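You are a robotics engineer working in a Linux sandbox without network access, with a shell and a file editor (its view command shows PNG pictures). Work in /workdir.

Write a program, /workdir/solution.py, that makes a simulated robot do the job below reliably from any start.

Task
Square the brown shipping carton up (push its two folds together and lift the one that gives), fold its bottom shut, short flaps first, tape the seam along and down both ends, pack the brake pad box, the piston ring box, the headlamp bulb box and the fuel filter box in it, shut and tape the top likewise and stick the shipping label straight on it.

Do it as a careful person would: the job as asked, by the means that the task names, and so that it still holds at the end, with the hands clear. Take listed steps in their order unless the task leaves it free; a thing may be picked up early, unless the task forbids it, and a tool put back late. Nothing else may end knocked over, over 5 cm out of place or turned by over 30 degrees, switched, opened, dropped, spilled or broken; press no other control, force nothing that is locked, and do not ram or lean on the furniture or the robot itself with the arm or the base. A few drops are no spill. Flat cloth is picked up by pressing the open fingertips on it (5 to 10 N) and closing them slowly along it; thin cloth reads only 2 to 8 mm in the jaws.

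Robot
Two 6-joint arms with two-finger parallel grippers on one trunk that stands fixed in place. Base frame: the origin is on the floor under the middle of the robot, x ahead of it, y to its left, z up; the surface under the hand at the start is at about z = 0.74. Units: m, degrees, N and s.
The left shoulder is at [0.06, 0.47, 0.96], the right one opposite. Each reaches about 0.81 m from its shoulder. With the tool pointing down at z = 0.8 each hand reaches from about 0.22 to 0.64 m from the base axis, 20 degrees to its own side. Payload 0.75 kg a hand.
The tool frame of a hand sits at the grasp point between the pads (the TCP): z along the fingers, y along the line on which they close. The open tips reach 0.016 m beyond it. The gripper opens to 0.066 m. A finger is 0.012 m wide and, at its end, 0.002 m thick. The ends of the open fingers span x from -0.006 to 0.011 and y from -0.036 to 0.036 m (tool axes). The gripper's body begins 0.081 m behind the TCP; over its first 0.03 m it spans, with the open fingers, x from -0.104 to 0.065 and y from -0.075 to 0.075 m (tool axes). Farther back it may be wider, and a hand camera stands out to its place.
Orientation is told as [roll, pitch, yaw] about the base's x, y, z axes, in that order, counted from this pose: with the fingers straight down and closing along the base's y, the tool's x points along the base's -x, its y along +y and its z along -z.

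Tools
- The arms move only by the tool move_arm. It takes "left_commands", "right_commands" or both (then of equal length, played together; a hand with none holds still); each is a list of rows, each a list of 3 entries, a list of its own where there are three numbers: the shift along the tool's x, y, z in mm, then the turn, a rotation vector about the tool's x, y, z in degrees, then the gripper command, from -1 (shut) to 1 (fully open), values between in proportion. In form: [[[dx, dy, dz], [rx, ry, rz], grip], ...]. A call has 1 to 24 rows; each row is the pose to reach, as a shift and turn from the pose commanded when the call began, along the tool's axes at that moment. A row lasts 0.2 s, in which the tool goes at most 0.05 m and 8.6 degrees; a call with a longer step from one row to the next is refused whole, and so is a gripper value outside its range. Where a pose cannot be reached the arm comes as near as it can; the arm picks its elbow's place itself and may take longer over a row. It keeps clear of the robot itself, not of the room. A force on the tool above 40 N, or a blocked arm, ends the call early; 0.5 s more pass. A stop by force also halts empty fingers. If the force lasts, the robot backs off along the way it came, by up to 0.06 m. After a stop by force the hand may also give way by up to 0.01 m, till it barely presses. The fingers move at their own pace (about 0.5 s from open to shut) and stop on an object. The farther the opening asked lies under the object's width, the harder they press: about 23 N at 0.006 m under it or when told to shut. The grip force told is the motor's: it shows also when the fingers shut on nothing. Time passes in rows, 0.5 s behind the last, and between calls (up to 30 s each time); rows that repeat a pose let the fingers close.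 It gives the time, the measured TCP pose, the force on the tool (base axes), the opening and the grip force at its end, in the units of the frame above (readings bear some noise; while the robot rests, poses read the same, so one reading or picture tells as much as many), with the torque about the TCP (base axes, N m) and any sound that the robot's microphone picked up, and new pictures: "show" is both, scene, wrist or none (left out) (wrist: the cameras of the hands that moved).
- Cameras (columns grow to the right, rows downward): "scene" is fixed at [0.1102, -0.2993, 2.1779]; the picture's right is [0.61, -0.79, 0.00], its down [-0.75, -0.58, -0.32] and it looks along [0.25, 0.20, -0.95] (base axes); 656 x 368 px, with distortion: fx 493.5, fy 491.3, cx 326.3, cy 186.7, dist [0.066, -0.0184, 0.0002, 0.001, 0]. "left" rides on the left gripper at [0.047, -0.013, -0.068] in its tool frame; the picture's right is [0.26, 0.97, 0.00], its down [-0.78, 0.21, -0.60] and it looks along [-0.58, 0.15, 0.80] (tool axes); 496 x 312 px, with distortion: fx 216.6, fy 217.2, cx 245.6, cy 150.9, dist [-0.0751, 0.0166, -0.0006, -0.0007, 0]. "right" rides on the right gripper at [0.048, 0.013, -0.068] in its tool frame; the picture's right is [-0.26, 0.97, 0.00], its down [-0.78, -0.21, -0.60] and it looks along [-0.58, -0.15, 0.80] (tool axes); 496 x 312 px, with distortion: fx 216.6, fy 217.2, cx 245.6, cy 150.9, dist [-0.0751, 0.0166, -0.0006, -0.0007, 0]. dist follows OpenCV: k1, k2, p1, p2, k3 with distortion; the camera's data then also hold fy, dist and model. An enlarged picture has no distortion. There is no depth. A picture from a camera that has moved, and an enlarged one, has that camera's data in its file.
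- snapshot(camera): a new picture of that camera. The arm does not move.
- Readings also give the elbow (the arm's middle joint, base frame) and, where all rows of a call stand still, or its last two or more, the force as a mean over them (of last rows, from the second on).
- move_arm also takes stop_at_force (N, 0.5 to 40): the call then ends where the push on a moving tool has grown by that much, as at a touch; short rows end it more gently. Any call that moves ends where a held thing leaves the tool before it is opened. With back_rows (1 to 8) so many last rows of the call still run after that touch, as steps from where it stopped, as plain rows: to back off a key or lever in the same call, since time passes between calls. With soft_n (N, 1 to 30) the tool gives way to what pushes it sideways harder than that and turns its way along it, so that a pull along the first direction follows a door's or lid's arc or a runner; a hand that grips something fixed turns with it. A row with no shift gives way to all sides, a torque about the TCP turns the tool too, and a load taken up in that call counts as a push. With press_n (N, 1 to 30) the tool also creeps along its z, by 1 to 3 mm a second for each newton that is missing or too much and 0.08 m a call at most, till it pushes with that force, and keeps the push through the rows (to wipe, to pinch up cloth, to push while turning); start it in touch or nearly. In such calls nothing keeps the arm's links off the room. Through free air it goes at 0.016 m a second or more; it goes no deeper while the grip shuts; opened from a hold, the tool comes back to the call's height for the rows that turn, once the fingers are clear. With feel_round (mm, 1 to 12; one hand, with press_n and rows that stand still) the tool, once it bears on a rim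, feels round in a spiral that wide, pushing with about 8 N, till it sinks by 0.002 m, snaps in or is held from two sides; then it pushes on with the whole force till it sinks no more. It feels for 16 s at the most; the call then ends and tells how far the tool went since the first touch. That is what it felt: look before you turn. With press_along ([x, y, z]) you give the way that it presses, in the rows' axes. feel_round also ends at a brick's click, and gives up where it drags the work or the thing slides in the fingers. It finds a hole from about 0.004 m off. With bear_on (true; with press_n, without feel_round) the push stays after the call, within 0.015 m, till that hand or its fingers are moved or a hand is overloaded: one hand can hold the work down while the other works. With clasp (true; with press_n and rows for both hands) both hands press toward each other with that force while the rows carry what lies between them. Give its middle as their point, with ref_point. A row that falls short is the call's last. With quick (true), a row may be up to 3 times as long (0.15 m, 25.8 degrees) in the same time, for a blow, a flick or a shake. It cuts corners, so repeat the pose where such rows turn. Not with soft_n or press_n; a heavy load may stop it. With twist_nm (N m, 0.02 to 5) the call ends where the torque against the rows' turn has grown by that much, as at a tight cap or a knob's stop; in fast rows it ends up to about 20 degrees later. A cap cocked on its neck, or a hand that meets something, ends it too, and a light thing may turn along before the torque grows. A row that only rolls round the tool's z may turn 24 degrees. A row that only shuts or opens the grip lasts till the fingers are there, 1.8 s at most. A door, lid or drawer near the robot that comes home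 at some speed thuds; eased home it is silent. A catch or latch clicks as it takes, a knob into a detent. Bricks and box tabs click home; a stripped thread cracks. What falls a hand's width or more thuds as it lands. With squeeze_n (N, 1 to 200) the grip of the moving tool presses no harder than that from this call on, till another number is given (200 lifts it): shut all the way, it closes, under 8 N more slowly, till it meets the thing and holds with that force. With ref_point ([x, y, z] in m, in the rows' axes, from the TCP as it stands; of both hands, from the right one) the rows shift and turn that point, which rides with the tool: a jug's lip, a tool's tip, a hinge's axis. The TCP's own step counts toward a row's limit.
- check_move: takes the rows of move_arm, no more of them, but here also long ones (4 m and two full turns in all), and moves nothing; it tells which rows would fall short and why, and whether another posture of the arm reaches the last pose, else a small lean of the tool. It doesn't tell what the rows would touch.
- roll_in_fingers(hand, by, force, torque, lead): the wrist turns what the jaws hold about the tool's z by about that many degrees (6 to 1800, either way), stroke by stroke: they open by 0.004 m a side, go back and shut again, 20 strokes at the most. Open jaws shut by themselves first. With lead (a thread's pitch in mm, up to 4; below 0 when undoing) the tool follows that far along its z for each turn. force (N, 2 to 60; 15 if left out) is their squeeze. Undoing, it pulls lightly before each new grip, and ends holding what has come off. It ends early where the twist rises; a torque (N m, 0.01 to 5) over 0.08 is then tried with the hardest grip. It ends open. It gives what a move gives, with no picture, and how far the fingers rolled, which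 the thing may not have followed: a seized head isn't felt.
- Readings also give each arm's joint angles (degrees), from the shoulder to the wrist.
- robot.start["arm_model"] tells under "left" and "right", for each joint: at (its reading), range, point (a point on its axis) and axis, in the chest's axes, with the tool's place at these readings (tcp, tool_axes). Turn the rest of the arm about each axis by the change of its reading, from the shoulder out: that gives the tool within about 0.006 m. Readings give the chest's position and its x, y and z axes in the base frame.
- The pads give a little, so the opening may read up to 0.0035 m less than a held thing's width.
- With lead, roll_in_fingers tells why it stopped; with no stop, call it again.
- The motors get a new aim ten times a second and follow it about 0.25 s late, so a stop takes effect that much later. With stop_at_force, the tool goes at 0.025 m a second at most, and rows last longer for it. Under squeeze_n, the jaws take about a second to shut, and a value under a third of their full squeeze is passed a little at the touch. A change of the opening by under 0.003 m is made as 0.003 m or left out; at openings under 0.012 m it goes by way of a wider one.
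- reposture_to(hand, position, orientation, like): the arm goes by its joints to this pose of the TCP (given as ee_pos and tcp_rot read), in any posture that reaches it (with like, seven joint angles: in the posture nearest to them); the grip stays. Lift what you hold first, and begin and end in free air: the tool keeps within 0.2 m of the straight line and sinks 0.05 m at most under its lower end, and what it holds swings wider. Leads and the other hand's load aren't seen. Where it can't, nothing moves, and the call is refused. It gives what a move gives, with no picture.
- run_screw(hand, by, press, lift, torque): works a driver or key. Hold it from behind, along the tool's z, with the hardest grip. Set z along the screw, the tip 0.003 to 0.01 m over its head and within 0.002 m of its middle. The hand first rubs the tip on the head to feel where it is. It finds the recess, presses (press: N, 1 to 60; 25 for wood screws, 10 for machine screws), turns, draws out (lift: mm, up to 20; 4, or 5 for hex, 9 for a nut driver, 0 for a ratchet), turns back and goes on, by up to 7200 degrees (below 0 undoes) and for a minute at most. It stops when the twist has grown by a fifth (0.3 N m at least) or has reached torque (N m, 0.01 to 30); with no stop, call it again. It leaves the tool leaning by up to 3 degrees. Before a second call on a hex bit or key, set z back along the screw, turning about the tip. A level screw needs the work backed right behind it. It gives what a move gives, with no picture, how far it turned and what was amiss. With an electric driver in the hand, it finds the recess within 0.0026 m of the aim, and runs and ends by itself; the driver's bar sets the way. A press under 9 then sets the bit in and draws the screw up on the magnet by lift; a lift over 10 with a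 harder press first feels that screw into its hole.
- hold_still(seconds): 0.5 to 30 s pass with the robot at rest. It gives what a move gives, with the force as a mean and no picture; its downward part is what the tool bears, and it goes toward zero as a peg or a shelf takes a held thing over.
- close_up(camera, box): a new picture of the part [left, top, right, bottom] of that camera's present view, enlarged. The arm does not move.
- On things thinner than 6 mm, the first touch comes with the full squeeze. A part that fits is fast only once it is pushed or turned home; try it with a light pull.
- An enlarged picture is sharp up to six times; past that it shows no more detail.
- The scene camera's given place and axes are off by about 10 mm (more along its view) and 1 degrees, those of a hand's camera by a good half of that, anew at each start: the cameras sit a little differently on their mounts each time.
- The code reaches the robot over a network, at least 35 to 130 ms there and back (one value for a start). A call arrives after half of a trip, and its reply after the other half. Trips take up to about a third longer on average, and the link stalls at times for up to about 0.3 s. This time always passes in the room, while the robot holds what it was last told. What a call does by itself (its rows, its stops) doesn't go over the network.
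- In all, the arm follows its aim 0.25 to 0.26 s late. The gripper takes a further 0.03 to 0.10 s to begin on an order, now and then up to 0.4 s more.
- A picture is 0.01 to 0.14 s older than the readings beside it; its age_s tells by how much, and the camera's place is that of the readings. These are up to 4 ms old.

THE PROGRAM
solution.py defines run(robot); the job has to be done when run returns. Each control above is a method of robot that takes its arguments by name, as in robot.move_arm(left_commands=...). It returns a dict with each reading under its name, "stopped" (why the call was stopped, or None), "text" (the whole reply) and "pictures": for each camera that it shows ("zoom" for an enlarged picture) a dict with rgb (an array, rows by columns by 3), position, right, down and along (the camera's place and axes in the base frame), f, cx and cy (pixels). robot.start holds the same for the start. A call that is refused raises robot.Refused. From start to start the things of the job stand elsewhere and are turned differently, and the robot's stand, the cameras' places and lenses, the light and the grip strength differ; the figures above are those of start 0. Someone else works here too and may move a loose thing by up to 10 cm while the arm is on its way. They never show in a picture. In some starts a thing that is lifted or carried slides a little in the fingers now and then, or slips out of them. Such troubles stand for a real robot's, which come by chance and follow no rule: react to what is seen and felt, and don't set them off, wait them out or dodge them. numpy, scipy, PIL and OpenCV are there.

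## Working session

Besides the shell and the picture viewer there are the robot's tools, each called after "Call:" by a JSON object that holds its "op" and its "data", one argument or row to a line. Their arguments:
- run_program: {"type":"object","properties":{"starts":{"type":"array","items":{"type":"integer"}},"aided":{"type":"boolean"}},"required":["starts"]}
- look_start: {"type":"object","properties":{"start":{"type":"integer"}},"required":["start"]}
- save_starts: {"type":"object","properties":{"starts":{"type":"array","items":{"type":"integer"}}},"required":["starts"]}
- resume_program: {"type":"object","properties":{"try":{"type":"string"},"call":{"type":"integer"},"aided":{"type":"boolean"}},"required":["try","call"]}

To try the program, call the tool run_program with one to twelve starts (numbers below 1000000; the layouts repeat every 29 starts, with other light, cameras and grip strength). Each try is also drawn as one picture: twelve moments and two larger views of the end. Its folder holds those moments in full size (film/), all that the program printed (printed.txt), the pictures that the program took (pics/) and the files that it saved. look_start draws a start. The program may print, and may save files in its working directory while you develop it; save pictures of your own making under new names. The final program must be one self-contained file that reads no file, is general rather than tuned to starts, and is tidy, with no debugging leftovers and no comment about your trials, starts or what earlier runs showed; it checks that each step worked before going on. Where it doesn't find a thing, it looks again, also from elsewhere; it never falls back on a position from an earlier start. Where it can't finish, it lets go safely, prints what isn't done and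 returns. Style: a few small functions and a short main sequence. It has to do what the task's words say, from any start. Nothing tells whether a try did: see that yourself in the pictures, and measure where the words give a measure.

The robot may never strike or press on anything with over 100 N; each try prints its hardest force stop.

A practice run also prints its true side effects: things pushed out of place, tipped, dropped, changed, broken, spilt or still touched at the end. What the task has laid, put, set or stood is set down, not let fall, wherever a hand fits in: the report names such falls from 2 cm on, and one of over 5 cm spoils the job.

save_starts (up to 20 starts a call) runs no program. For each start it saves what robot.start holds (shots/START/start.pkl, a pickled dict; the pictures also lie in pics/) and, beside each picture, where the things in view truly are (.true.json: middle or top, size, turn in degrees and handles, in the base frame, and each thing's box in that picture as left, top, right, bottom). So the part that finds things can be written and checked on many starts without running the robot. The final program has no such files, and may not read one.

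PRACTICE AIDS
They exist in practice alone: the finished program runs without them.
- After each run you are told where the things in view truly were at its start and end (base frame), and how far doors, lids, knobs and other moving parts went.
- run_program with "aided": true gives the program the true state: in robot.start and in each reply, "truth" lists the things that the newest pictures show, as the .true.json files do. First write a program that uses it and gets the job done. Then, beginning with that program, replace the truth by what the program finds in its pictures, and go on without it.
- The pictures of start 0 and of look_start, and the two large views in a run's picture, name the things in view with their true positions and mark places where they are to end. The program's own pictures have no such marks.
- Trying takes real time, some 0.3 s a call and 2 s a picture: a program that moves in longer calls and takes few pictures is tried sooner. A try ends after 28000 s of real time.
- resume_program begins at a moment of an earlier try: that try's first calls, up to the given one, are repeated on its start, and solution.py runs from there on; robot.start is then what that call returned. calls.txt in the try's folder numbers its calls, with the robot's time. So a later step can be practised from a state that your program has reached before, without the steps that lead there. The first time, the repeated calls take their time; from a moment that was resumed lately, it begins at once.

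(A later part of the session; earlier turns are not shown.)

View /workdir/v/a.png

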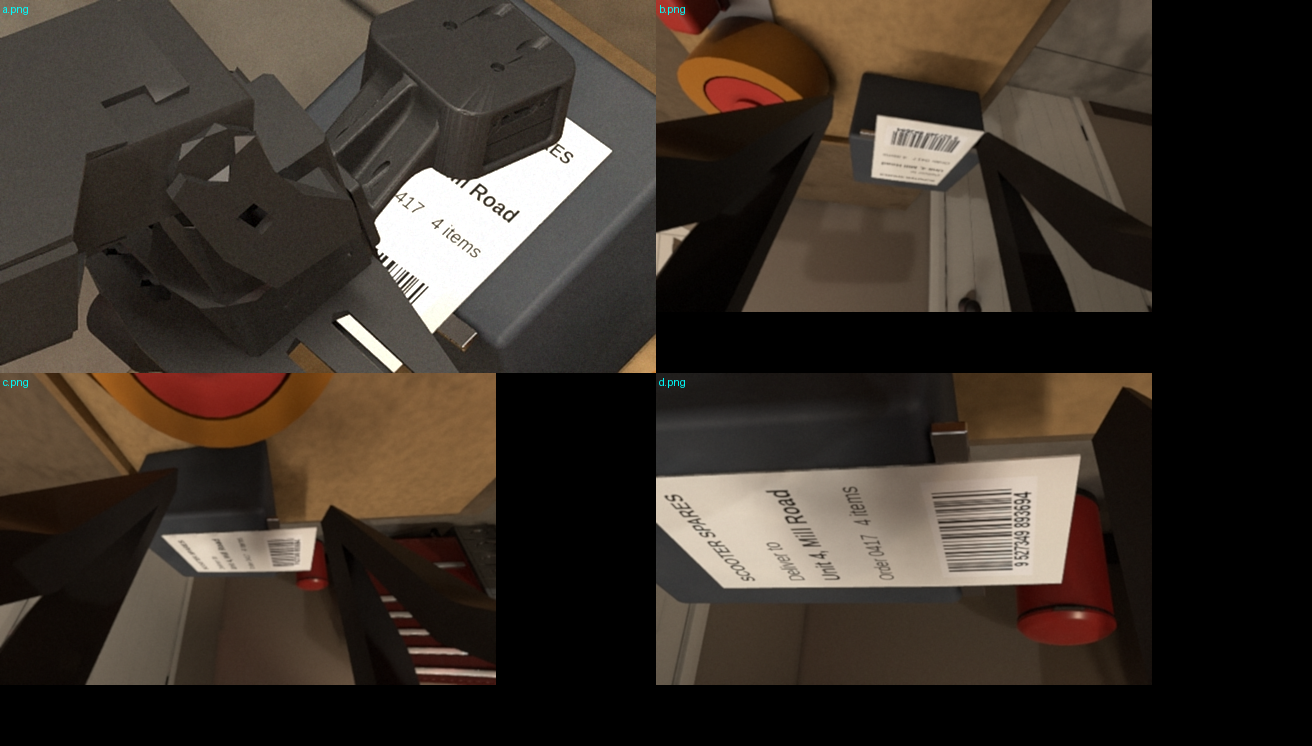

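```bash
cd /workdir; wc -l lib.py; cat lib.py; cat mk.sh; ls
```

```text
249 lib.py
import numpy as np, cv2, pickle, time
from PIL import Image
from scipy.spatial.transform import Rotation as Rot
np.set_printoptions(precision=3, suppress=True, linewidth=200)
X, Y, Z = np.eye(3)
R0 = np.diag([-1., 1., -1.])
HANDS = ('left', 'right')
def V(*a): return np.array(a, float)
def unit(v): v = np.asarray(v, float); return v / np.linalg.norm(v)
def rot(axis, deg): return Rot.from_rotvec(unit(axis) * np.radians(deg)).as_matrix()
def rotvec(R): return np.degrees(Rot.from_matrix(R).as_rotvec())
def rpy(r, p, y): return Rot.from_euler('xyz', [r, p, y], degrees=True).as_matrix() @ R0
def aim(z, y=None, x=None):
    z = unit(z)
    if y is None: y = np.cross(z, x)
    y = unit(np.asarray(y, float) - np.dot(y, z) * z)
    return np.column_stack([np.cross(y, z), y, z])
def pose(p, R=np.eye(3)):
    T = np.eye(4); T[:3, :3] = R; T[:3, 3] = p; return T
inv = np.linalg.inv
def at(T, p): return np.asarray(p, float) @ T[:3, :3].T + T[:3, 3]
def shifted(T, d): return pose(T[:3, 3] + d, T[:3, :3])
def blend(A, B, t):
    w = Rot.from_matrix(A[:3, :3].T @ B[:3, :3]).as_rotvec()
    return pose(A[:3, 3] + t * (B[:3, 3] - A[:3, 3]), A[:3, :3] @ Rot.from_rotvec(w * t).as_matrix())
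def gap(A, B):
    return np.linalg.norm(A[:3, 3] - B[:3, 3]), np.linalg.norm(rotvec(A[:3, :3].T @ B[:3, :3]))
def turned(T, point, axis, deg):
    R = rot(axis, deg); return pose(point + R @ (T[:3, 3] - point), R @ T[:3, :3])

# kinematics: q = yaw, shoulder, elbow, forearm roll, wrist pitch, tool roll
SIDE = {'left': 1, 'right': -1}
LO = V(-175, -104, 2, -175, -105, -175); HI = V(175, 70, 178, 175, 126, 175)
def fk(h, q, links=False):
    s = SIDE[h]; p = V(.06, .47 * s, .96)
    R = rot(Z, -s * q[0]) @ rot(Y, q[1]); e = p + R @ V(.06, 0, .3)
    R = R @ rot(Y, q[2]); w = e + R @ V(0, 0, .3)
    R = R @ rot(Z, -s * q[3]) @ rot(Y, q[4]) @ rot(Z, -s * q[5])
    T = pose(w + R[:, 2] * .2, R)
    return (T, p, e, w) if links else T
def ik(h, T, near=None):
    """Returns (q, stretch): stretch is the wrist's distance from the shoulder (max .606)."""
    s = SIDE[h]; d = T[:3, 3] - .2 * T[:3, 2] - V(.06, .47 * s, .96)
    az = np.degrees(np.arctan2(d[1], d[0])); r = np.hypot(d[0], d[1]); D = np.linalg.norm(d)
    a, b = np.hypot(.06, .3), .3; Dc = min(D, a + b - 1e-6)
    up = np.degrees(np.arctan2(r, d[2]) - np.arccos((a * a + Dc * Dc - b * b) / (2 * a * Dc)))
    bend = 180 - np.degrees(np.arccos((a * a + b * b - Dc * Dc) / (2 * a * b)))
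    q1, q2 = up - 11.31, bend + 11.31
    M = (rot(Z, az) @ rot(Y, q1 + q2)).T @ T[:3, :3]
    q4 = np.degrees(np.arccos(np.clip(M[2, 2], -1, 1)))
    q3 = np.degrees(np.arctan2(M[1, 2], M[0, 2])); q5 = np.degrees(np.arctan2(M[2, 1], -M[2, 0]))
    wrap = lambda x: (x + 180) % 360 - 180
    c = [V(-s * az, q1, q2, -s * q3, q4, -s * q5), V(-s * az, q1, q2, wrap(-s * q3 + 180), -q4, wrap(-s * q5 + 180))]
    if near is None: near = V(0, 0, 0, 0, 90, 0)
    c.sort(key=lambda q: np.abs(q - near)[3:].sum())
    return c[0], D

def trace(h, poses, q):
    out = []; worst = ''
    for i, T in enumerate(poses):
        n, D = ik(h, T, q)
        n[[3, 5]] += 360 * np.round((q - n)[[3, 5]] / 360)
        if D > .602: worst += f' reach{i}:{D:.3f}'
        elif (n < LO + 1).any() or (n > HI - 1).any(): worst += f' limit{i}:{n.round()}'
        elif i and np.abs(n - q).max() > 35: worst += f' jump{i}:{q.round()}>{n.round()}'
        q = n; out.append(n)
    return np.array(out), worst

class Bot:
    def __init__(s, robot):
        s.robot = robot; s.last = robot.start; s.truth = {}; s.fresh = {}; s.n = 0; s.mem = {}
        s.grip = {h: float(np.clip(robot.start[h + '_finger_gap'] / .033 - 1, -1, 1)) for h in HANDS}
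        for h in HANDS:
            if robot.start[h + '_grasp_force'] > 3: s.grip[h] = -1
        s.note(robot.start)
        s.cmd = {h: s.T(h) for h in HANDS}
    def note(s, r):
        if 'left_ee_pos' in r: s.last = r
        if r.get('truth') and r.get('pictures'): s.fresh = {t['name'].replace('brown shipping carton ', ''): t for t in r['truth']}; s.truth.update(s.fresh)
        return r
    def call(s, name, **kw):
        s.dump(); s.n += 1
        return s.note(getattr(s.robot, name)(**kw))
    def dump(s):
        with open('state.pkl', 'ab') as f: pickle.dump(dict(n=s.n, cmd=s.cmd, grip=s.grip, truth=s.truth, mem=s.mem, fresh=s.fresh, q_={h: s.q(h) for h in HANDS}), f)
    def T(s, h): return pose(s.last[h + '_ee_pos'], rpy(*s.last[h + '_tcp_rot']))
    def q(s, h): return np.delete(np.array(s.last[h + '_joint angles'], float), 2)
    def F(s, h): return np.array(s.last[h + '_ft_force'], float)
    def gap(s, h): return s.last[h + '_finger_gap']
    def move(s, left=None, right=None, v=.15, w=35, grip=None, start=None, rest=0, **kw):
        """Paths are lists of poses (equal length if both)."""
        P = {h: ([p] if isinstance(p, np.ndarray) else list(p)) for h, p in (('left', left), ('right', right)) if p is not None}
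        n = max(len(p) for p in P.values())
        for h in P:
            P[h] = [s.cmd[h]] + P[h] + [P[h][-1]] * (n - len(P[h]))
        s.grip.update(grip or {})
        rows = {h: [P[h][0]] for h in P}
        for i in range(n):
            k = max(max(g[0] / (v * .2), g[1] / (w * .2)) for g in (gap(P[h][i], P[h][i + 1]) for h in P))
            k = max(1, int(np.ceil(k - 1e-6)))
            for h in P: rows[h] += [blend(P[h][i], P[h][i + 1], (j + 1) / k) for j in range(k)]
        for h in P: rows[h] += [rows[h][-1]] * rest
        N = len(next(iter(rows.values()))) - 1
        for h in P:
            bad = trace(h, rows[h], s.q(h))[1]
            if bad: print('   PLAN', s.n + 1, h, bad[:200])
        for i in range(0, N, 24):
            a = dict(kw)
            if i + 24 < N: a.pop('show', None)
            for h in P:
                B = inv(rows[h][i])
                a[h + '_commands'] = [[((B @ T)[:3, 3] * 1000).tolist(), rotvec((B @ T)[:3, :3]).tolist(), float(s.grip[h])] for T in rows[h][i + 1:i + 25]]
            r = s.call('move_arm', **a)
            for h in P: s.cmd[h] = rows[h][min(i + 24, N)]
            extra = [l for l in r['text'].split('\n') if not l.startswith(('left', 'right', 'chest', 'time_s', 'stops so'))]
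            if extra: print('   NOTE', s.n, ' | '.join(extra)[:400])
            if r['stopped']:
                for h in HANDS: s.cmd[h] = s.T(h) if h in P else s.cmd[h]
                break
        return r
    def go(s, left=None, right=None, tol=.003, **kw):
        show = kw.pop('show', None)
        r = s.move(left, right, **kw)
        end = {h: (p if isinstance(p, np.ndarray) else p[-1]) for h, p in (('left', left), ('right', right)) if p is not None}
        for _ in range(2):
            if r['stopped']: break
            off = {h: pose(s.cmd[h][:3, 3] + T[:3, 3] - s.T(h)[:3, 3], T[:3, :3] @ s.T(h)[:3, :3].T @ s.cmd[h][:3, :3]) for h, T in end.items() if gap(s.T(h), T)[0] > tol or gap(s.T(h), T)[1] > 2}
            if not off: break
            r = s.move(**off)
        return r
    def raw(s, **kw):
        r = s.call('move_arm', **kw)
        extra = [l for l in r['text'].split('\n') if not l.startswith(('left', 'right', 'chest', 'time_s', 'stops so'))]
        if extra: print('   NOTE', s.n, ' | '.join(extra)[:400])
        return r
    def hand(s, rest=3, squeeze=None, **g):
        s.grip.update(g)
        kw = {h + '_commands': [[[0, 0, 0], [0, 0, 0], float(v)]] * rest for h, v in g.items()}
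        if squeeze: kw['squeeze_n'] = squeeze
        return s.call('move_arm', **kw)
    def jump(s, h, T, like=None):
        e = Rot.from_matrix(T[:3, :3] @ R0).as_euler('xyz', degrees=True)
        kw = {} if like is None else {'like': np.insert(like, 2, 0).tolist()}
        r = s.call('reposture_to', hand=h, position=T[:3, 3].tolist(), orientation=e.tolist(), **kw)
        if r['stopped']: print('   JUMP', r['stopped'])
        s.cmd[h] = s.T(h) if r['stopped'] else T
        return r
    def snap(s, cam, name=None):
        p = s.call('snapshot', camera=cam)['pictures'][cam]
        if name: s.save(p, name)
        return p
    def zoom(s, cam, box, name=None):
        p = s.call('close_up', camera=cam, box=[int(round(b)) for b in box])['pictures']['zoom']
        if name: s.save(p, name)
        return p
    def save(s, p, name):
        Image.fromarray(p['rgb']).save(name + '.png')
        pickle.dump(dict(p, last={k: v for k, v in s.last.items() if k != 'pictures'}, truth=dict(s.truth)), open(name + '.pkl', 'wb'))
    def see(s, point, size, name, cam='scene'):
        p = s.scene if cam == 'scene' else s.snap(cam)
        u = project(p, point); d = np.linalg.norm(point - p['position']); r = size / d * p['f']
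        H, W = p['rgb'].shape[:2]
        u = np.clip(u, 5, [W - 5, H - 5])
        return s.zoom(cam, [max(0, u[0] - r), max(0, u[1] - r * .57), min(W, u[0] + r), min(H, u[1] + r * .57)], name)
    def state(s, tag=''):
        print(f'[{s.n}] t={s.last["time_s"]} {tag}')
        for h in HANDS:
            print('    ', h[0], np.array(s.last[h + '_ee_pos']), s.last[h + '_tcp_rot'], 'F', s.last[h + '_ft_force'], 'gap', s.gap(h), 'q', s.q(h).round().astype(int))
    def angles(s):
        return ' '.join(f"{''.join(w[0] for w in k.split())}={t['now']:.0f}" for k, t in sorted(s.truth.items()) if 'now' in t)

def project(p, P):
    d = np.asarray(P, float) - p['position']
    x, y, z = d @ p['right'], d @ p['down'], d @ p['along']
    x, y = x / z, y / z
    if 'dist' in p:
        k1, k2, p1, p2 = p['dist'][:4]; r2 = x * x + y * y; f = 1 + k1 * r2 + k2 * r2 * r2
        x, y = x * f + 2 * p1 * x * y + p2 * (r2 + 2 * x * x), y * f + p1 * (r2 + 2 * y * y) + 2 * p2 * x * y
    return np.stack([x * p['f'] + p['cx'], y * p.get('fy', p['f']) + p['cy']], -1)
def rays(p, uv):
    uv = np.asarray(uv, float)
    K = np.array([[p['f'], 0, p['cx']], [0, p.get('fy', p['f']), p['cy']], [0, 0, 1]])
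    n = cv2.undistortPoints(uv.reshape(-1, 1, 2), K, np.asarray(p.get('dist', np.zeros(5)), float)).reshape(uv.shape)
    return n[..., :1] * p['right'] + n[..., 1:] * p['down'] + p['along']
def on_plane(p, uv, z):
    d = rays(p, uv); return p['position'] + d * ((z - p['position'][2]) / d[..., 2:])
CAM = {'left': (V(.047, -.013, -.068), V(-.58, .15, .80)), 'right': (V(.048, .013, -.068), V(-.58, -.15, .80))}
def begin(robot):
    b = Bot(robot)
    if 'STATE' in globals():
        import base64; b.__dict__.update(pickle.loads(base64.b64decode(STATE)))
    b.scene = (robot.start.get('pictures') or {}).get('scene') or b.snap('scene')
    return b
_log = []
def log(*a):
    with open('log.txt', 'a') as f: print(*a, file=f)
import builtins
print = lambda *a, **k: builtins.print(*a, **k) if k else (log(*a) if __name__ != 'lib' else builtins.print(*a))
def tip(p, R, d=.016): return pose(np.asarray(p, float) - R[:, 2] * d, R)
def lean(az, tilt, roll=0):
    """Tool pointing `tilt` degrees off straight down, toward azimuth az; camera side below."""
    return rot(Z, az) @ rot(Y, -tilt) @ R0 @ rot(Z, roll)
def tips(b, h): return at(b.T(h), V(0, 0, .016))
def heading(az): return V(np.cos(np.radians(az)), np.sin(np.radians(az)), 0)
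def gun_pose(p, az, tilt):
    """Gun frame (origin roller; x handle->roller, y trailing) travelling toward az, leaning forward by tilt."""
    f = heading(az); c, s = np.cos(np.radians(tilt)), np.sin(np.radians(tilt))
    x, y = -(Z * c + f * s), -(f * c - Z * s)
    return pose(p, np.column_stack([x, y, np.cross(x, y)]))
def gun_truth(b):
    """Gun frame from the truth, taking its y near the left tool's y."""
    t = b.truth['red tape gun']; T = b.T('left'); h = np.array(t['handles'][0]); d = unit(np.array(t['centre']) - h)
    y = T[:3, 1] * b.mem.get('ysign', 1); z = unit(np.cross(d, y)); R = np.column_stack([d, np.cross(z, d), z]) @ rot(Z, -10.25)
    return pose(h + R @ V(.234, -.035, 0), R)

PIV = {f'{w} {e} flap': V(*p, sg * hz) for w, p, hz in (('front', (0, -.087), .051), ('back', (0, .087), .051), ('left', (.122, 0), .047), ('right', (-.122, 0), .047)) for e, sg in (('top', 1), ('bottom', -1))}
PIV.update({'left wall': V(.122, 0, 0), 'right wall': V(-.122, 0, 0), 'back wall': V(0, .087, 0), 'brown shipping carton': V(0, -.087, 0)})
def carton_truth(b):
    """Carton frame: x to the left wall, y to the back wall, z to the top."""
    if 'DRY' in globals() and 'C' in b.mem: return b.mem['C']
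    if not b.fresh: b.fresh = b.truth
    ks = [k for k in PIV if k in b.fresh]
    A = np.array([PIV[k] for k in ks]); B = np.array([b.fresh[k]['pivot' if 'flap' in k else 'centre'] for k in ks])
    R = Rot.align_vectors(B - B.mean(0), A - A.mean(0))[0].as_matrix()
    return pose(B.mean(0) - R @ A.mean(0), R)
def azim(v): return np.degrees(np.arctan2(v[1], v[0]))
def paths(L): return {h: [p[h] for p in L] for h in L[0]}
def rep(b, *a):
    C = carton_truth(b)
    log(b.n, *a, 'L', tips(b,'left'), b.F('left'), 'R', tips(b,'right'), b.F('right'), 'C', C[:3,3], C[:3,0].round(2), C[:3,2].round(2), b.angles())
def standing(p, az, up=-1):
    a = heading(az); return pose(p, np.column_stack([a, np.cross(up*Z, a), up*Z]))
def rep(b, *a, hands=HANDS):
    C = carton_truth(b)
    log(b.n, *a, *[f'{h[0].upper()} {tips(b,h)} {b.F(h)}' for h in hands], 'C', C[:3,3], round(azim(C[:3,0])), round(np.degrees(np.arccos(min(1,abs(C[2,2]))))), ' '.join(x for x in b.angles().split() if x[1] == b.mem.get('end', 'b') or x[:2] == 'lw'))
def grep(b,*a):
    G=gun_truth(b); C=carton_truth(b); S=standing(C[:3,3],azim(C[:3,0]),1); H=inv(b.T('left'))@G
    log(b.n,*a,'roller',at(inv(S),G[:3,3]),'z',(S[:3,:3].T@G[:3,2]).round(2),'F',(S[:3,:3].T@b.F('left')).round(1),'inhand',rotvec(b.mem['H'][:3,:3]@H[:3,:3]).round(0),'R',at(inv(S),tips(b,'right')),b.F('right')[2],'C',C[:3,3],round(azim(C[:3,0])),' '.join(x for x in b.angles().split() if x[:3] in('bbf','fbf')),[k for k in b.fresh if 'tape' in k and k not in ('tape board','red tape gun')] or '')
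def gun_by(b,az,s=0,z=0,t=0,y=0,v=.04):
    H=b.mem['H']; a=heading(az); n=np.cross(Z,a); C=shifted(b.cmd['left'],a*s+Z*z+n*y)
    b.move(left=[turned(blend(b.cmd['left'],C,u),(blend(b.cmd['left'],C,u)@inv(H))[:3,3],n,t*u) for u in (.25,.5,.75,1)], v=v, w=15, show='scene'); grep(b,s,z,t)
def gun_to(b,P,n=1):
    b.move(left=P@b.mem['H'],show='scene')
    for k in range(n):
        if 'DRY' not in globals(): b.move(left=shifted(b.cmd['left'],P[:3,3]-gun_truth(b)[:3,3]),show='scene')
    grep(b,'to')
def swing(b,az,d):
    T=b.cmd['left']; a=heading(az); n=np.cross(Z,a); b.move(left=turned(T,T[:3,3],n,-d),w=15,show='scene'); G=gun_truth(b)
    grep(b,'swing',d,'lean',round(np.degrees(np.arcsin(-G[:3,0]@a))),'M',round(np.array(b.last['left_torque'])@n,2))
#!/bin/bash
# usage: mk.sh [-r RUN CALL] files...
: > /tmp/state.py
if [ "$1" = "-r" ]; then
python3 - $2 $3 > /tmp/state.py <<'PY'
import sys, pickle, base64, glob
f=open(glob.glob(f'runs/{int(sys.argv[1]):03d}_*/state.pkl')[0],'rb'); got=None
while True:
    try: s=pickle.load(f)
    except EOFError: break
    if s['n']==int(sys.argv[2]): got=s
assert got
print('STATE =', repr(base64.b64encode(pickle.dumps(got))))
PY
shift 3
fi
cat /tmp/state.py lib.py "$@" > solution.py; python3 dry.py
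__pycache__
dry.py
e1.py
e10.py
e11.py
e12.py
e13.py
e14.py
e2.py
e3.py
e4.py
e5.py
e6.py
e7.py
e8.py
e9.py
k1.py
k2.py
lib.py
mk.sh
mont.py
pics
rect.py
runs
shots
solution.py
start0
v
```

```bash
cd /workdir; for f in dry.py e2.py e8.py e9.py e10.py e12.py e13.py e14.py mont.py; do echo "#### $f"; cat $f; done; ls runs/040_start0 runs/040_start0/pics; cat runs/040_start0/log.txt; tail -5 runs/040_start0/calls.txt; nproc; free -g
```

```text
#### dry.py
"""Kinematic dry run of solution.py from its embedded STATE."""
import sys, os, pickle, base64, numpy as np
src=open('/workdir/solution.py').read(); os.makedirs('/tmp/dry',exist_ok=True); os.chdir('/tmp/dry')
for f in os.listdir('.'): os.remove(f)
g={'__name__':'dry'}; exec(src,g); globals().update({k:v for k,v in g.items() if not k.startswith('__') and k!='print'})
g['DRY']=True
st=pickle.loads(base64.b64decode(g['STATE'])) if 'STATE' in g else None
s0=pickle.load(open('/workdir/shots/0/start.pkl','rb'))
class Fake:
    class Refused(Exception): pass
    def __init__(s):
        s.T={h:(st['cmd'][h] if st else pose(s0[h+'_ee_pos'],rpy(*s0[h+'_tcp_rot']))) for h in HANDS}
        s.q={h:ik(h,s.T[h],(st or {}).get('q_',{}).get(h))[0] for h in HANDS}; s.t=0
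        s.start=s.reply()
    def reply(s):
        r=dict(stopped=None,text='',time_s=s.t,pictures=dict(s0['pictures'],zoom=s0['pictures']['scene']))
        for h in HANDS:
            r[h+'_ee_pos']=s.T[h][:3,3].copy(); r[h+'_tcp_rot']=Rot.from_matrix(s.T[h][:3,:3]@R0).as_euler('xyz',degrees=True)
            r[h+'_ft_force']=[0,0,0]; r[h+'_torque']=[0,0,0]; r[h+'_finger_gap']=.004; r[h+'_grasp_force']=0; r[h+'_joint angles']=np.insert(s.q[h],2,0)
        return r
    def move_arm(s,**k):
        for h in HANDS:
            if h+'_commands' in k:
                P=[s.T[h]@pose(np.array(r[0])/1000,Rot.from_rotvec(r[1],degrees=True).as_matrix()) for r in k[h+'_commands']]
                s.q[h]=trace(h,P,s.q[h])[0][-1]; s.T[h]=P[-1]; n=len(P)
        s.t+=.2*n+.5
        return s.reply()
    def reposture_to(s,hand,position,orientation,like=None):
        s.T[hand]=pose(position,rpy(*orientation)); q,D=ik(hand,s.T[hand],np.delete(like,2) if like else s.q[hand]); s.q[hand]=q
        if D>.602 or (q<LO).any() or (q>HI).any(): g['log']('   PLAN jump',hand,q.round(),D)
        return s.reply()
    def __getattr__(s,n): return lambda **k: s.reply()
g['run'](Fake())
print(''.join(l for l in open('log.txt') if 'PLAN' in l or len(sys.argv)>1) if os.path.exists('log.txt') else '', 'dry done')
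#### e2.py
def run(robot):
    b = begin(robot)
    RL, RR = lean(-90, 30, 90), lean(90, 30, -90)
    def rep(*a): log(b.n, *a, 'L', tips(b,'left'), b.F('left'), 'R', tips(b,'right'), b.F('right'), b.truth['left wall']['now'], b.truth['left wall']['pivot'], b.truth['back wall']['pivot'])
    b.move(left=tip(V(.47,.265,.80), lean(0,0)), right=tip(V(.47,-.21,.85), RR), grip=dict(left=-1,right=-1))
    b.move(left=tip(V(.47,.265,.742), lean(0,0)), v=.05)
    b.move(left=tip(V(.46,.21,.742), lean(0,0)), v=.05, show='scene'); rep('pushed')
    b.move(left=tip(V(.46,.23,.80), lean(0,0)))
    b.move(left=tip(V(.46,.23,.80), RL))
    zr=.751
    y=b.truth['left wall']['pivot'][1]-.075; x=b.truth['left wall']['pivot'][0]
    b.jump('left',tip(V(x,.258+y,.78), RL)); b.jump('right',tip(V(x,-.178+y,.78), RR))
    b.go(left=tip(V(x,.256+y,.748), RL), right=tip(V(x,-.176+y,zr+.003), RR), v=.06, tol=.002); rep('at')
    b.move(left=shifted(b.cmd['left'],V(0,0,-.008)), right=shifted(b.cmd['right'],V(0,0,-.003)), v=.03); rep('at')
    b.move(left=shifted(b.cmd['left'],V(-.003,-.022,0)), right=shifted(b.cmd['right'],V(-.003,.022,0)), v=.06, show='wrist'); rep('in')
    for k in range(3):
        b.move(left=shifted(b.cmd['left'],V(-.006,-.012,0)), right=shifted(b.cmd['right'],V(-.006,.012,.002)), v=.06, show='wrist'); rep('in')
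    b.move(right=shifted(b.cmd['right'],V(0,0,.03)),v=.03, show='wrist'); rep('lift')
    A = V(x,.245+y,.741); B = V(x,.005+y,.744)
    for th,pre in ((15,.035),(25,.025),(35,.02),(45,.015),(55,.012),(65,.01),(75,.01),(85,.01),(95,.01)):
        C = B+.172*V(0,-np.cos(np.radians(th)),np.sin(np.radians(th)))
        s = V(0,-.06*min(1,th/60),0)
        b.move(left=tip(A+s+pre*V(-.4,-1,0), lean(-90,30+17*min(1,max(0,th-30)/40),90)), right=tip(C+s+pre*V(-.4,1,0),lean(90,30+20*min(1,th/40),-90)), v=.05, w=15, show='both'); rep(th)
        if th in (45,95): b.see(V(.47,.04,.8),.3,f's{th}')
    b.move(right=shifted(b.cmd['right'],V(0,-.05,0)), show='both'); rep('off')
    b.move(right=shifted(b.cmd['right'],V(0,-.1,0.05)), show='both'); rep('off')
    b.call('hold_still',seconds=10); b.see(V(.47,.04,.8),.3,'s2'); b.snap('scene'); rep('10 s')
    b.dump()
#### e8.py
def pinch(C, back=0):
    R = aim(V(0,-1,1), x=-Y)
    return C @ pose(V(-.122,.03,-.133+.02-back), R)
def run(robot):
    b = begin(robot)
    b.snap('scene'); C=carton_truth(b); rep(b,'start')
    C=pose(C[:3,3],rot(Z,azim(C[:3,2]))@np.column_stack([Y,Z,X]))
    b.hand(right=.2,rest=1)
    b.move(right=shifted(b.cmd['right'],V(0,-.03,.03)))
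    T=shifted(pinch(C,.06),V(0,-.04,.06)); b.jump('right',T,like=ik('right',T)[0])
    b.go(right=pinch(C,.05))
    b.go(right=pinch(C),v=.08); b.hand(right=-1)
    U=pose(V(.47,0,.89),C[:3,:3])
    b.move(right=pinch(U),v=.08)
    E=standing(V(.42,.06,.915),62)
    b.move(right=[pinch(shifted(blend(U,E,s),Z*.045*np.sin(s*np.pi))) for s in np.linspace(0,1,9)[1:]],w=30,show='scene'); rep(b,'turned',b.q('right'))
    E[2,3]=.74+.137+.008
    b.move(right=pinch(E),v=.04,show='scene'); rep(b,'down')
    b.hand(right=0)
    b.move(right=pinch(E,.06),show='scene'); rep(b,'off')
    C=carton_truth(b); c=C[:3,3]; az=azim(C[:3,0]); a=heading(az); n=np.cross(Z,a)
    R=dict(right=lean(az,15), left=lean(az+180,10))
    def P(al,r=.055,dz=0): return {h: tip(c+SIDE[h]*a*.122+Z*(.047+dz)+r*(-SIDE[h]*a*np.sin(np.radians(al))+Z*np.cos(np.radians(al))),R[h]) for h in HANDS}
    b.move(right=P(-25,dz=.08)['right'],grip=dict(right=-1))
    T=P(-25,dz=.06)['left']; log(ik('left',T)); b.hand(left=-1); b.jump('left',T,like=ik('left',T)[0])
    b.go(**P(-25)); b.snap('scene'); rep(b,'ready')
    def sweep(a0,a1): return paths([P(x) for x in np.linspace(a0,a1,int(abs(a1-a0)/10)+2)[1:]])
    last=-25
    for al in (10,30,50,70,90,110,130,150):
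        r=b.move(**sweep(last,al),v=.08,show='scene'); rep(b,al); last=al
        if r['stopped']: break
    for k in range(3):
        b.move(**{h:shifted(b.cmd[h],Z*.04) for h in HANDS},show='scene'); rep(b,'up')
    b.call('hold_still',seconds=20); b.snap('scene'); rep(b,'20s')
    b.see(c,.3,'b')
    b.dump()
#### e9.py
def run(robot):
    b = begin(robot)
    b.snap('scene'); C=carton_truth(b); C=standing(C[:3,3],azim(C[:3,0]))
    hold=lambda C,up=0: C@pose(V(-.122,0,-.133+.018-up),aim(V(0,.2,1),x=-Y))
    b.move(right=hold(C,.05)); b.go(right=hold(C),v=.08); b.hand(right=-1)
    E=standing(V(.42,.02,C[2,3]),90); b.mem['C']=E
    b.move(right=[hold(C,.02),hold(blend(C,E,.5),.02),hold(E,.02),hold(E,.004)],v=.08); b.hand(right=0); b.move(right=hold(E,.06),show='scene'); rep(b,'placed')
    C=carton_truth(b); c=C[:3,3]; az=azim(C[:3,0]); a=heading(az); n=np.cross(Z,a)
    R=dict(right=lean(az,12), left=lean(az+180,12))
    def P(al,r=.055,dz=0): return {h: tip(c+SIDE[h]*a*.122+Z*(.047+dz)+r*(-SIDE[h]*a*np.sin(np.radians(al))+Z*np.cos(np.radians(al))),R[h]) for h in HANDS}
    b.move(right=P(-25,dz=.07)['right']); b.hand(left=.4,right=.4)
    T=P(-25,dz=.05)['left']; b.jump('left',T,like=ik('left',T)[0])
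    b.go(**P(-25)); b.snap('scene'); rep(b,'ready')
    def sweep(a0,a1): return paths([P(x) for x in np.linspace(a0,a1,int(abs(a1-a0)/10)+2)[1:]])
    last=-25
    for al in (10,30,50,70,90,110,130,150):
        r=b.move(**sweep(last,al),v=.08,show='scene'); rep(b,al); last=al
        if r['stopped']: break
    for k in range(3):
        b.move(**{h:shifted(b.cmd[h],Z*.035) for h in HANDS},show='scene'); rep(b,'up')
    b.call('hold_still',seconds=20); b.snap('scene'); rep(b,'20s')
    b.see(c,.3,'b')
    b.dump()
#### e10.py
def run(robot):
    b = begin(robot); b.mem['C']=standing(V(.434,.017,.876),81)
    b.move(**{h:shifted(b.cmd[h],Z*.035-SIDE[h]*Y*.015) for h in HANDS},show='scene'); rep(b,'up')
    b.move(**{h:shifted(b.cmd[h],Z*.06) for h in HANDS},show='scene'); rep(b,'up')
    b.move(**{h:shifted(b.cmd[h],Z*.05+SIDE[h]*Y*.1) for h in HANDS},show='scene'); rep(b,'up')
    b.see(V(.43,.02,.92),.25,'a')
    C=carton_truth(b); C=standing(C[:3,3],azim(C[:3,0]))
    hold=lambda C,up=0: C@pose(V(0,-.087,-.137+.018-up),aim(V(-.4,0,1),x=X))
    b.move(left=hold(C,.05),grip=dict(left=0)); b.go(left=hold(C),v=.08); b.hand(left=-1)
    E=standing(V(.43,.06,C[2,3]),42); b.mem['C']=E
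    b.move(left=[hold(C,.035),hold(blend(C,E,.5),.035),hold(E,.035),hold(E,.004)],v=.08); b.hand(left=0); b.move(left=hold(E,.06),show='scene'); rep(b,'placed')
    C=carton_truth(b); c=C[:3,3]; az=azim(C[:3,0]); a=heading(az); n=np.cross(Z,a)
    R=dict(right=lean(az+35,45), left=lean(az-90,30))
    def P(al,r=.06,dz=0): return {h: tip(c+SIDE[h]*n*.087+Z*(.051+dz)+r*(-SIDE[h]*n*np.sin(np.radians(al))+Z*np.cos(np.radians(al))),R[h]) for h in HANDS}
    b.hand(left=-1,right=-1)
    b.move(**P(-25,dz=.055))
    b.go(**P(-25)); b.snap('scene'); rep(b,'ready')
    def sweep(a0,a1): return paths([P(x) for x in np.linspace(a0,a1,int(abs(a1-a0)/10)+2)[1:]])
    last=-25
    for al in (10,30,50,70,80,90):
        r=b.move(**sweep(last,al),v=.08,show='scene'); rep(b,al); last=al
        if r['stopped']: break
    b.see(c,.25,'b')
    b.dump()
#### e12.py
def run(robot):
    b = begin(robot); b.mem['C']=standing(V(.449,.052,.876),43); b.snap('scene'); b.mem['ysign']=-1
    C=carton_truth(b); c=C[:3,3]; az=azim(C[:3,0]); a=heading(az); n=np.cross(Z,a)
    P=lambda al,r=.06: tip(c+n*.087+Z*.051+r*(-n*np.sin(np.radians(al))+Z*np.cos(np.radians(al))),lean(az-90,30))
    b.move(left=[P(x) for x in (40,55,70,85,100)],v=.08)
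    R=lean(az+52,54)
    b.move(right=shifted(b.cmd['right'],Z*.018),v=.05,show='scene'); rep(b,'light')
    b.hand(right=1)
    goal=c+a*.04+Z*.068
    b.move(right=tip(goal,R),v=.05)
    for k in range(2):
        d=goal-tips(b,'right'); b.move(right=shifted(b.cmd['right'],d*V(1,1,.5)),v=.05,show='scene'); rep(b,'slid',goal)
    b.move(right=shifted(b.cmd['right'],-Z*.016),v=.03,show='scene'); rep(b,'held')
    b.move(left=shifted(b.cmd['left'],Z*.08+n*.05),show='both'); rep(b,'left off')
    b.see(c,.22,'h')
    G=pose(V(.634,.323,.778)); T=pose(V(.447,.358,.776),lean(0,10,180))
    b.hand(left=1,rest=1)
    U=shifted(T,V(0,0,.13)); b.jump('left',U,like=ik('left',U)[0])
    b.go(left=T, v=.08); b.hand(left=-1, rest=5)
    b.move(left=[shifted(b.cmd['left'],V(0,0,.1)),pose(V(.447,.358,1.0),lean(0,0,180))], v=.1, show='scene')
    b.mem['H']=H=pose(V(-.187,.035,0),lean(0,37,180)) if 'DRY' in globals() else inv(gun_truth(b))@b.T('left'); log(H)
    g=gun_pose(V(.33,.25,.88),az,-5)@H
    b.move(left=[turned(shifted(b.cmd['left'],V(-.04,0,.05)),b.cmd['left'][:3,3],Z,60),g],show='scene'); grep(b,'hang',b.q('left'))
    P=gun_pose(c-a*.165+Z*.01,az,-5)
    b.move(left=[shifted(P,n*.15-a*.02+Z*.02)@H,P@H],show='scene'); grep(b,'near')
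    for k in range(2):
        if 'DRY' in globals(): break
        b.move(left=shifted(b.cmd['left'],P[:3,3]-gun_truth(b)[:3,3]),show='scene'); grep(b,'near')
    b.see(P[:3,3]+Z*.05,.2,'a')
    b.dump()
#### e13.py
def run(robot):
    b = begin(robot); az=43; a=heading(az); n=np.cross(Z,a); c=V(.412,.087,.876); H=b.mem['H']
    by=lambda *x,**k: gun_by(b,az,*x,**k)
    b.move(right=[tip(c-a*.15-n*.1+Z*.1,lean(az,35)),tip(c-a*.15+Z*.03,lean(az,35))],grip=dict(right=.5))
    b.go(right=tip(c-a*.133+Z*.025,lean(az,35)),v=.05)
    by(0,-.032,-12); by(.04,-.004); by(.04); by(.04,0,5); by(.015,0,5)
    by(.012,.01,8); by(0,-.015,10); by(0,-.008,0)
    for k in range(5): swing(b,az,-4)
    for k in range(4): by(0,-.012)
    swing(b,az,10); by(0,0,-10); by(0,0,-10); by(0,0,-10); by(.03,.02,0)
    b.move(left=shifted(b.cmd['left'],Z*.06+n*.03))
    g=gun_pose(V(.33,.25,.88),az,-5)@H; U=pose(V(.447,.358,1.0),lean(0,0,180))
    b.move(left=[gun_pose(c+a*.1+n*.15+Z*.06,az,10)@H,g,turned(shifted(U,V(-.04,0,.05)),U[:3,3],Z,60),U],right=tip(c-a*.15-n*.1+Z*.1,lean(az,35)))
    T=pose(V(.447,.358,.776),lean(0,10,180))
    b.move(left=[shifted(T,Z*.1),shifted(T,Z*.004)],v=.06,show='scene'); log(b.truth['red tape gun'])
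    b.hand(left=.3); b.move(left=shifted(T,Z*.12),show='scene'); log(b.truth['red tape gun'])
    b.move(left=tip(c+a*.2+n*.05+Z*.04,lean(az+200,0))); b.snap('left','a'); b.see(c,.2,'b')
    b.dump()
#### e14.py
def run(robot):
    b = begin(robot); L=V(.555,.522,.824)
    b.move(left=[shifted(b.cmd['left'],Z*.1),tip(V(.42,.40,.95),lean(0,0))],grip=dict(left=1))
    b.see(L,.12,'a')
    b.move(left=tip(V(.45,.50,.86),lean(0,25))); b.snap('left','b')
    b.move(left=tip(V(.53,.43,.85),lean(70,20))); b.snap('left','c'); b.see(L-X*.02,.07,'d','left')
    log(b.truth['label feeder'], b.truth['shipping label'], b.truth['tape board'])
    b.dump()
#### mont.py
import sys
from PIL import Image, ImageDraw
out,cols=sys.argv[1],int(sys.argv[2])
fs=sys.argv[3:]
sc=1.0
if fs[0].startswith('x'): 
    try: sc=float(fs[0][1:]); fs=fs[1:]
    except: pass
ims=[Image.open(f).convert('RGB') for f in fs]
ims=[i.resize((int(i.width*sc),int(i.height*sc)),Image.LANCZOS) for i in ims]
w=max(i.width for i in ims);h=max(i.height for i in ims)
rows=(len(ims)+cols-1)//cols
M=Image.new('RGB',(w*cols,h*rows))
for k,i in enumerate(ims):
    ImageDraw.Draw(i).text((3,3),fs[k].split('/')[-1],fill=(0,255,255))
    M.paste(i,((k%cols)*w,(k//cols)*h))
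M.save(out)
runs/040_start0:
a.pkl
a.png
b.pkl
b.png
c.pkl
c.png
calls.txt
d.pkl
d.png
film
film.png
log.txt
pics
printed.txt
solution.py
state.pkl

runs/040_start0/pics:
319_zoom.json
319_zoom.png
320_scene.json
320_scene.png
322_zoom.json
322_zoom.png
324_left.json
324_left.png
326_left.json
326_left.png
327_left.json
327_left.png
328_zoom.json
328_zoom.png
{'name': 'label feeder', 'centre': [0.581, 0.522, 0.786], 'size': [0.12, 0.118, 0.075], 'yaw': -90.0, 'tilt': 0, 'foot_top_z': [0.749, 0.824]} {'name': 'shipping label', 'centre': [0.555, 0.522, 0.824], 'size': [0.076, 0.114, 0.0], 'yaw': -90.0, 'tilt': 0, 'foot_top_z': [0.823, 0.825]} {'name': 'tape board', 'centre': [0.495, 0.44, 0.75], 'size': [0.3, 0.35, 0.021], 'yaw': -90.0, 'tilt': 0, 'foot_top_z': [0.74, 0.761]}
268 483.3 s snapshot
269 486.2 s move_arm
270 486.3 s snapshot
271 486.4 s snapshot
272 486.5 s close_up
2
               total        used        free      shared  buff/cache   available
Mem:               3           0           3           0           0           3
Swap:              0           0           0
```

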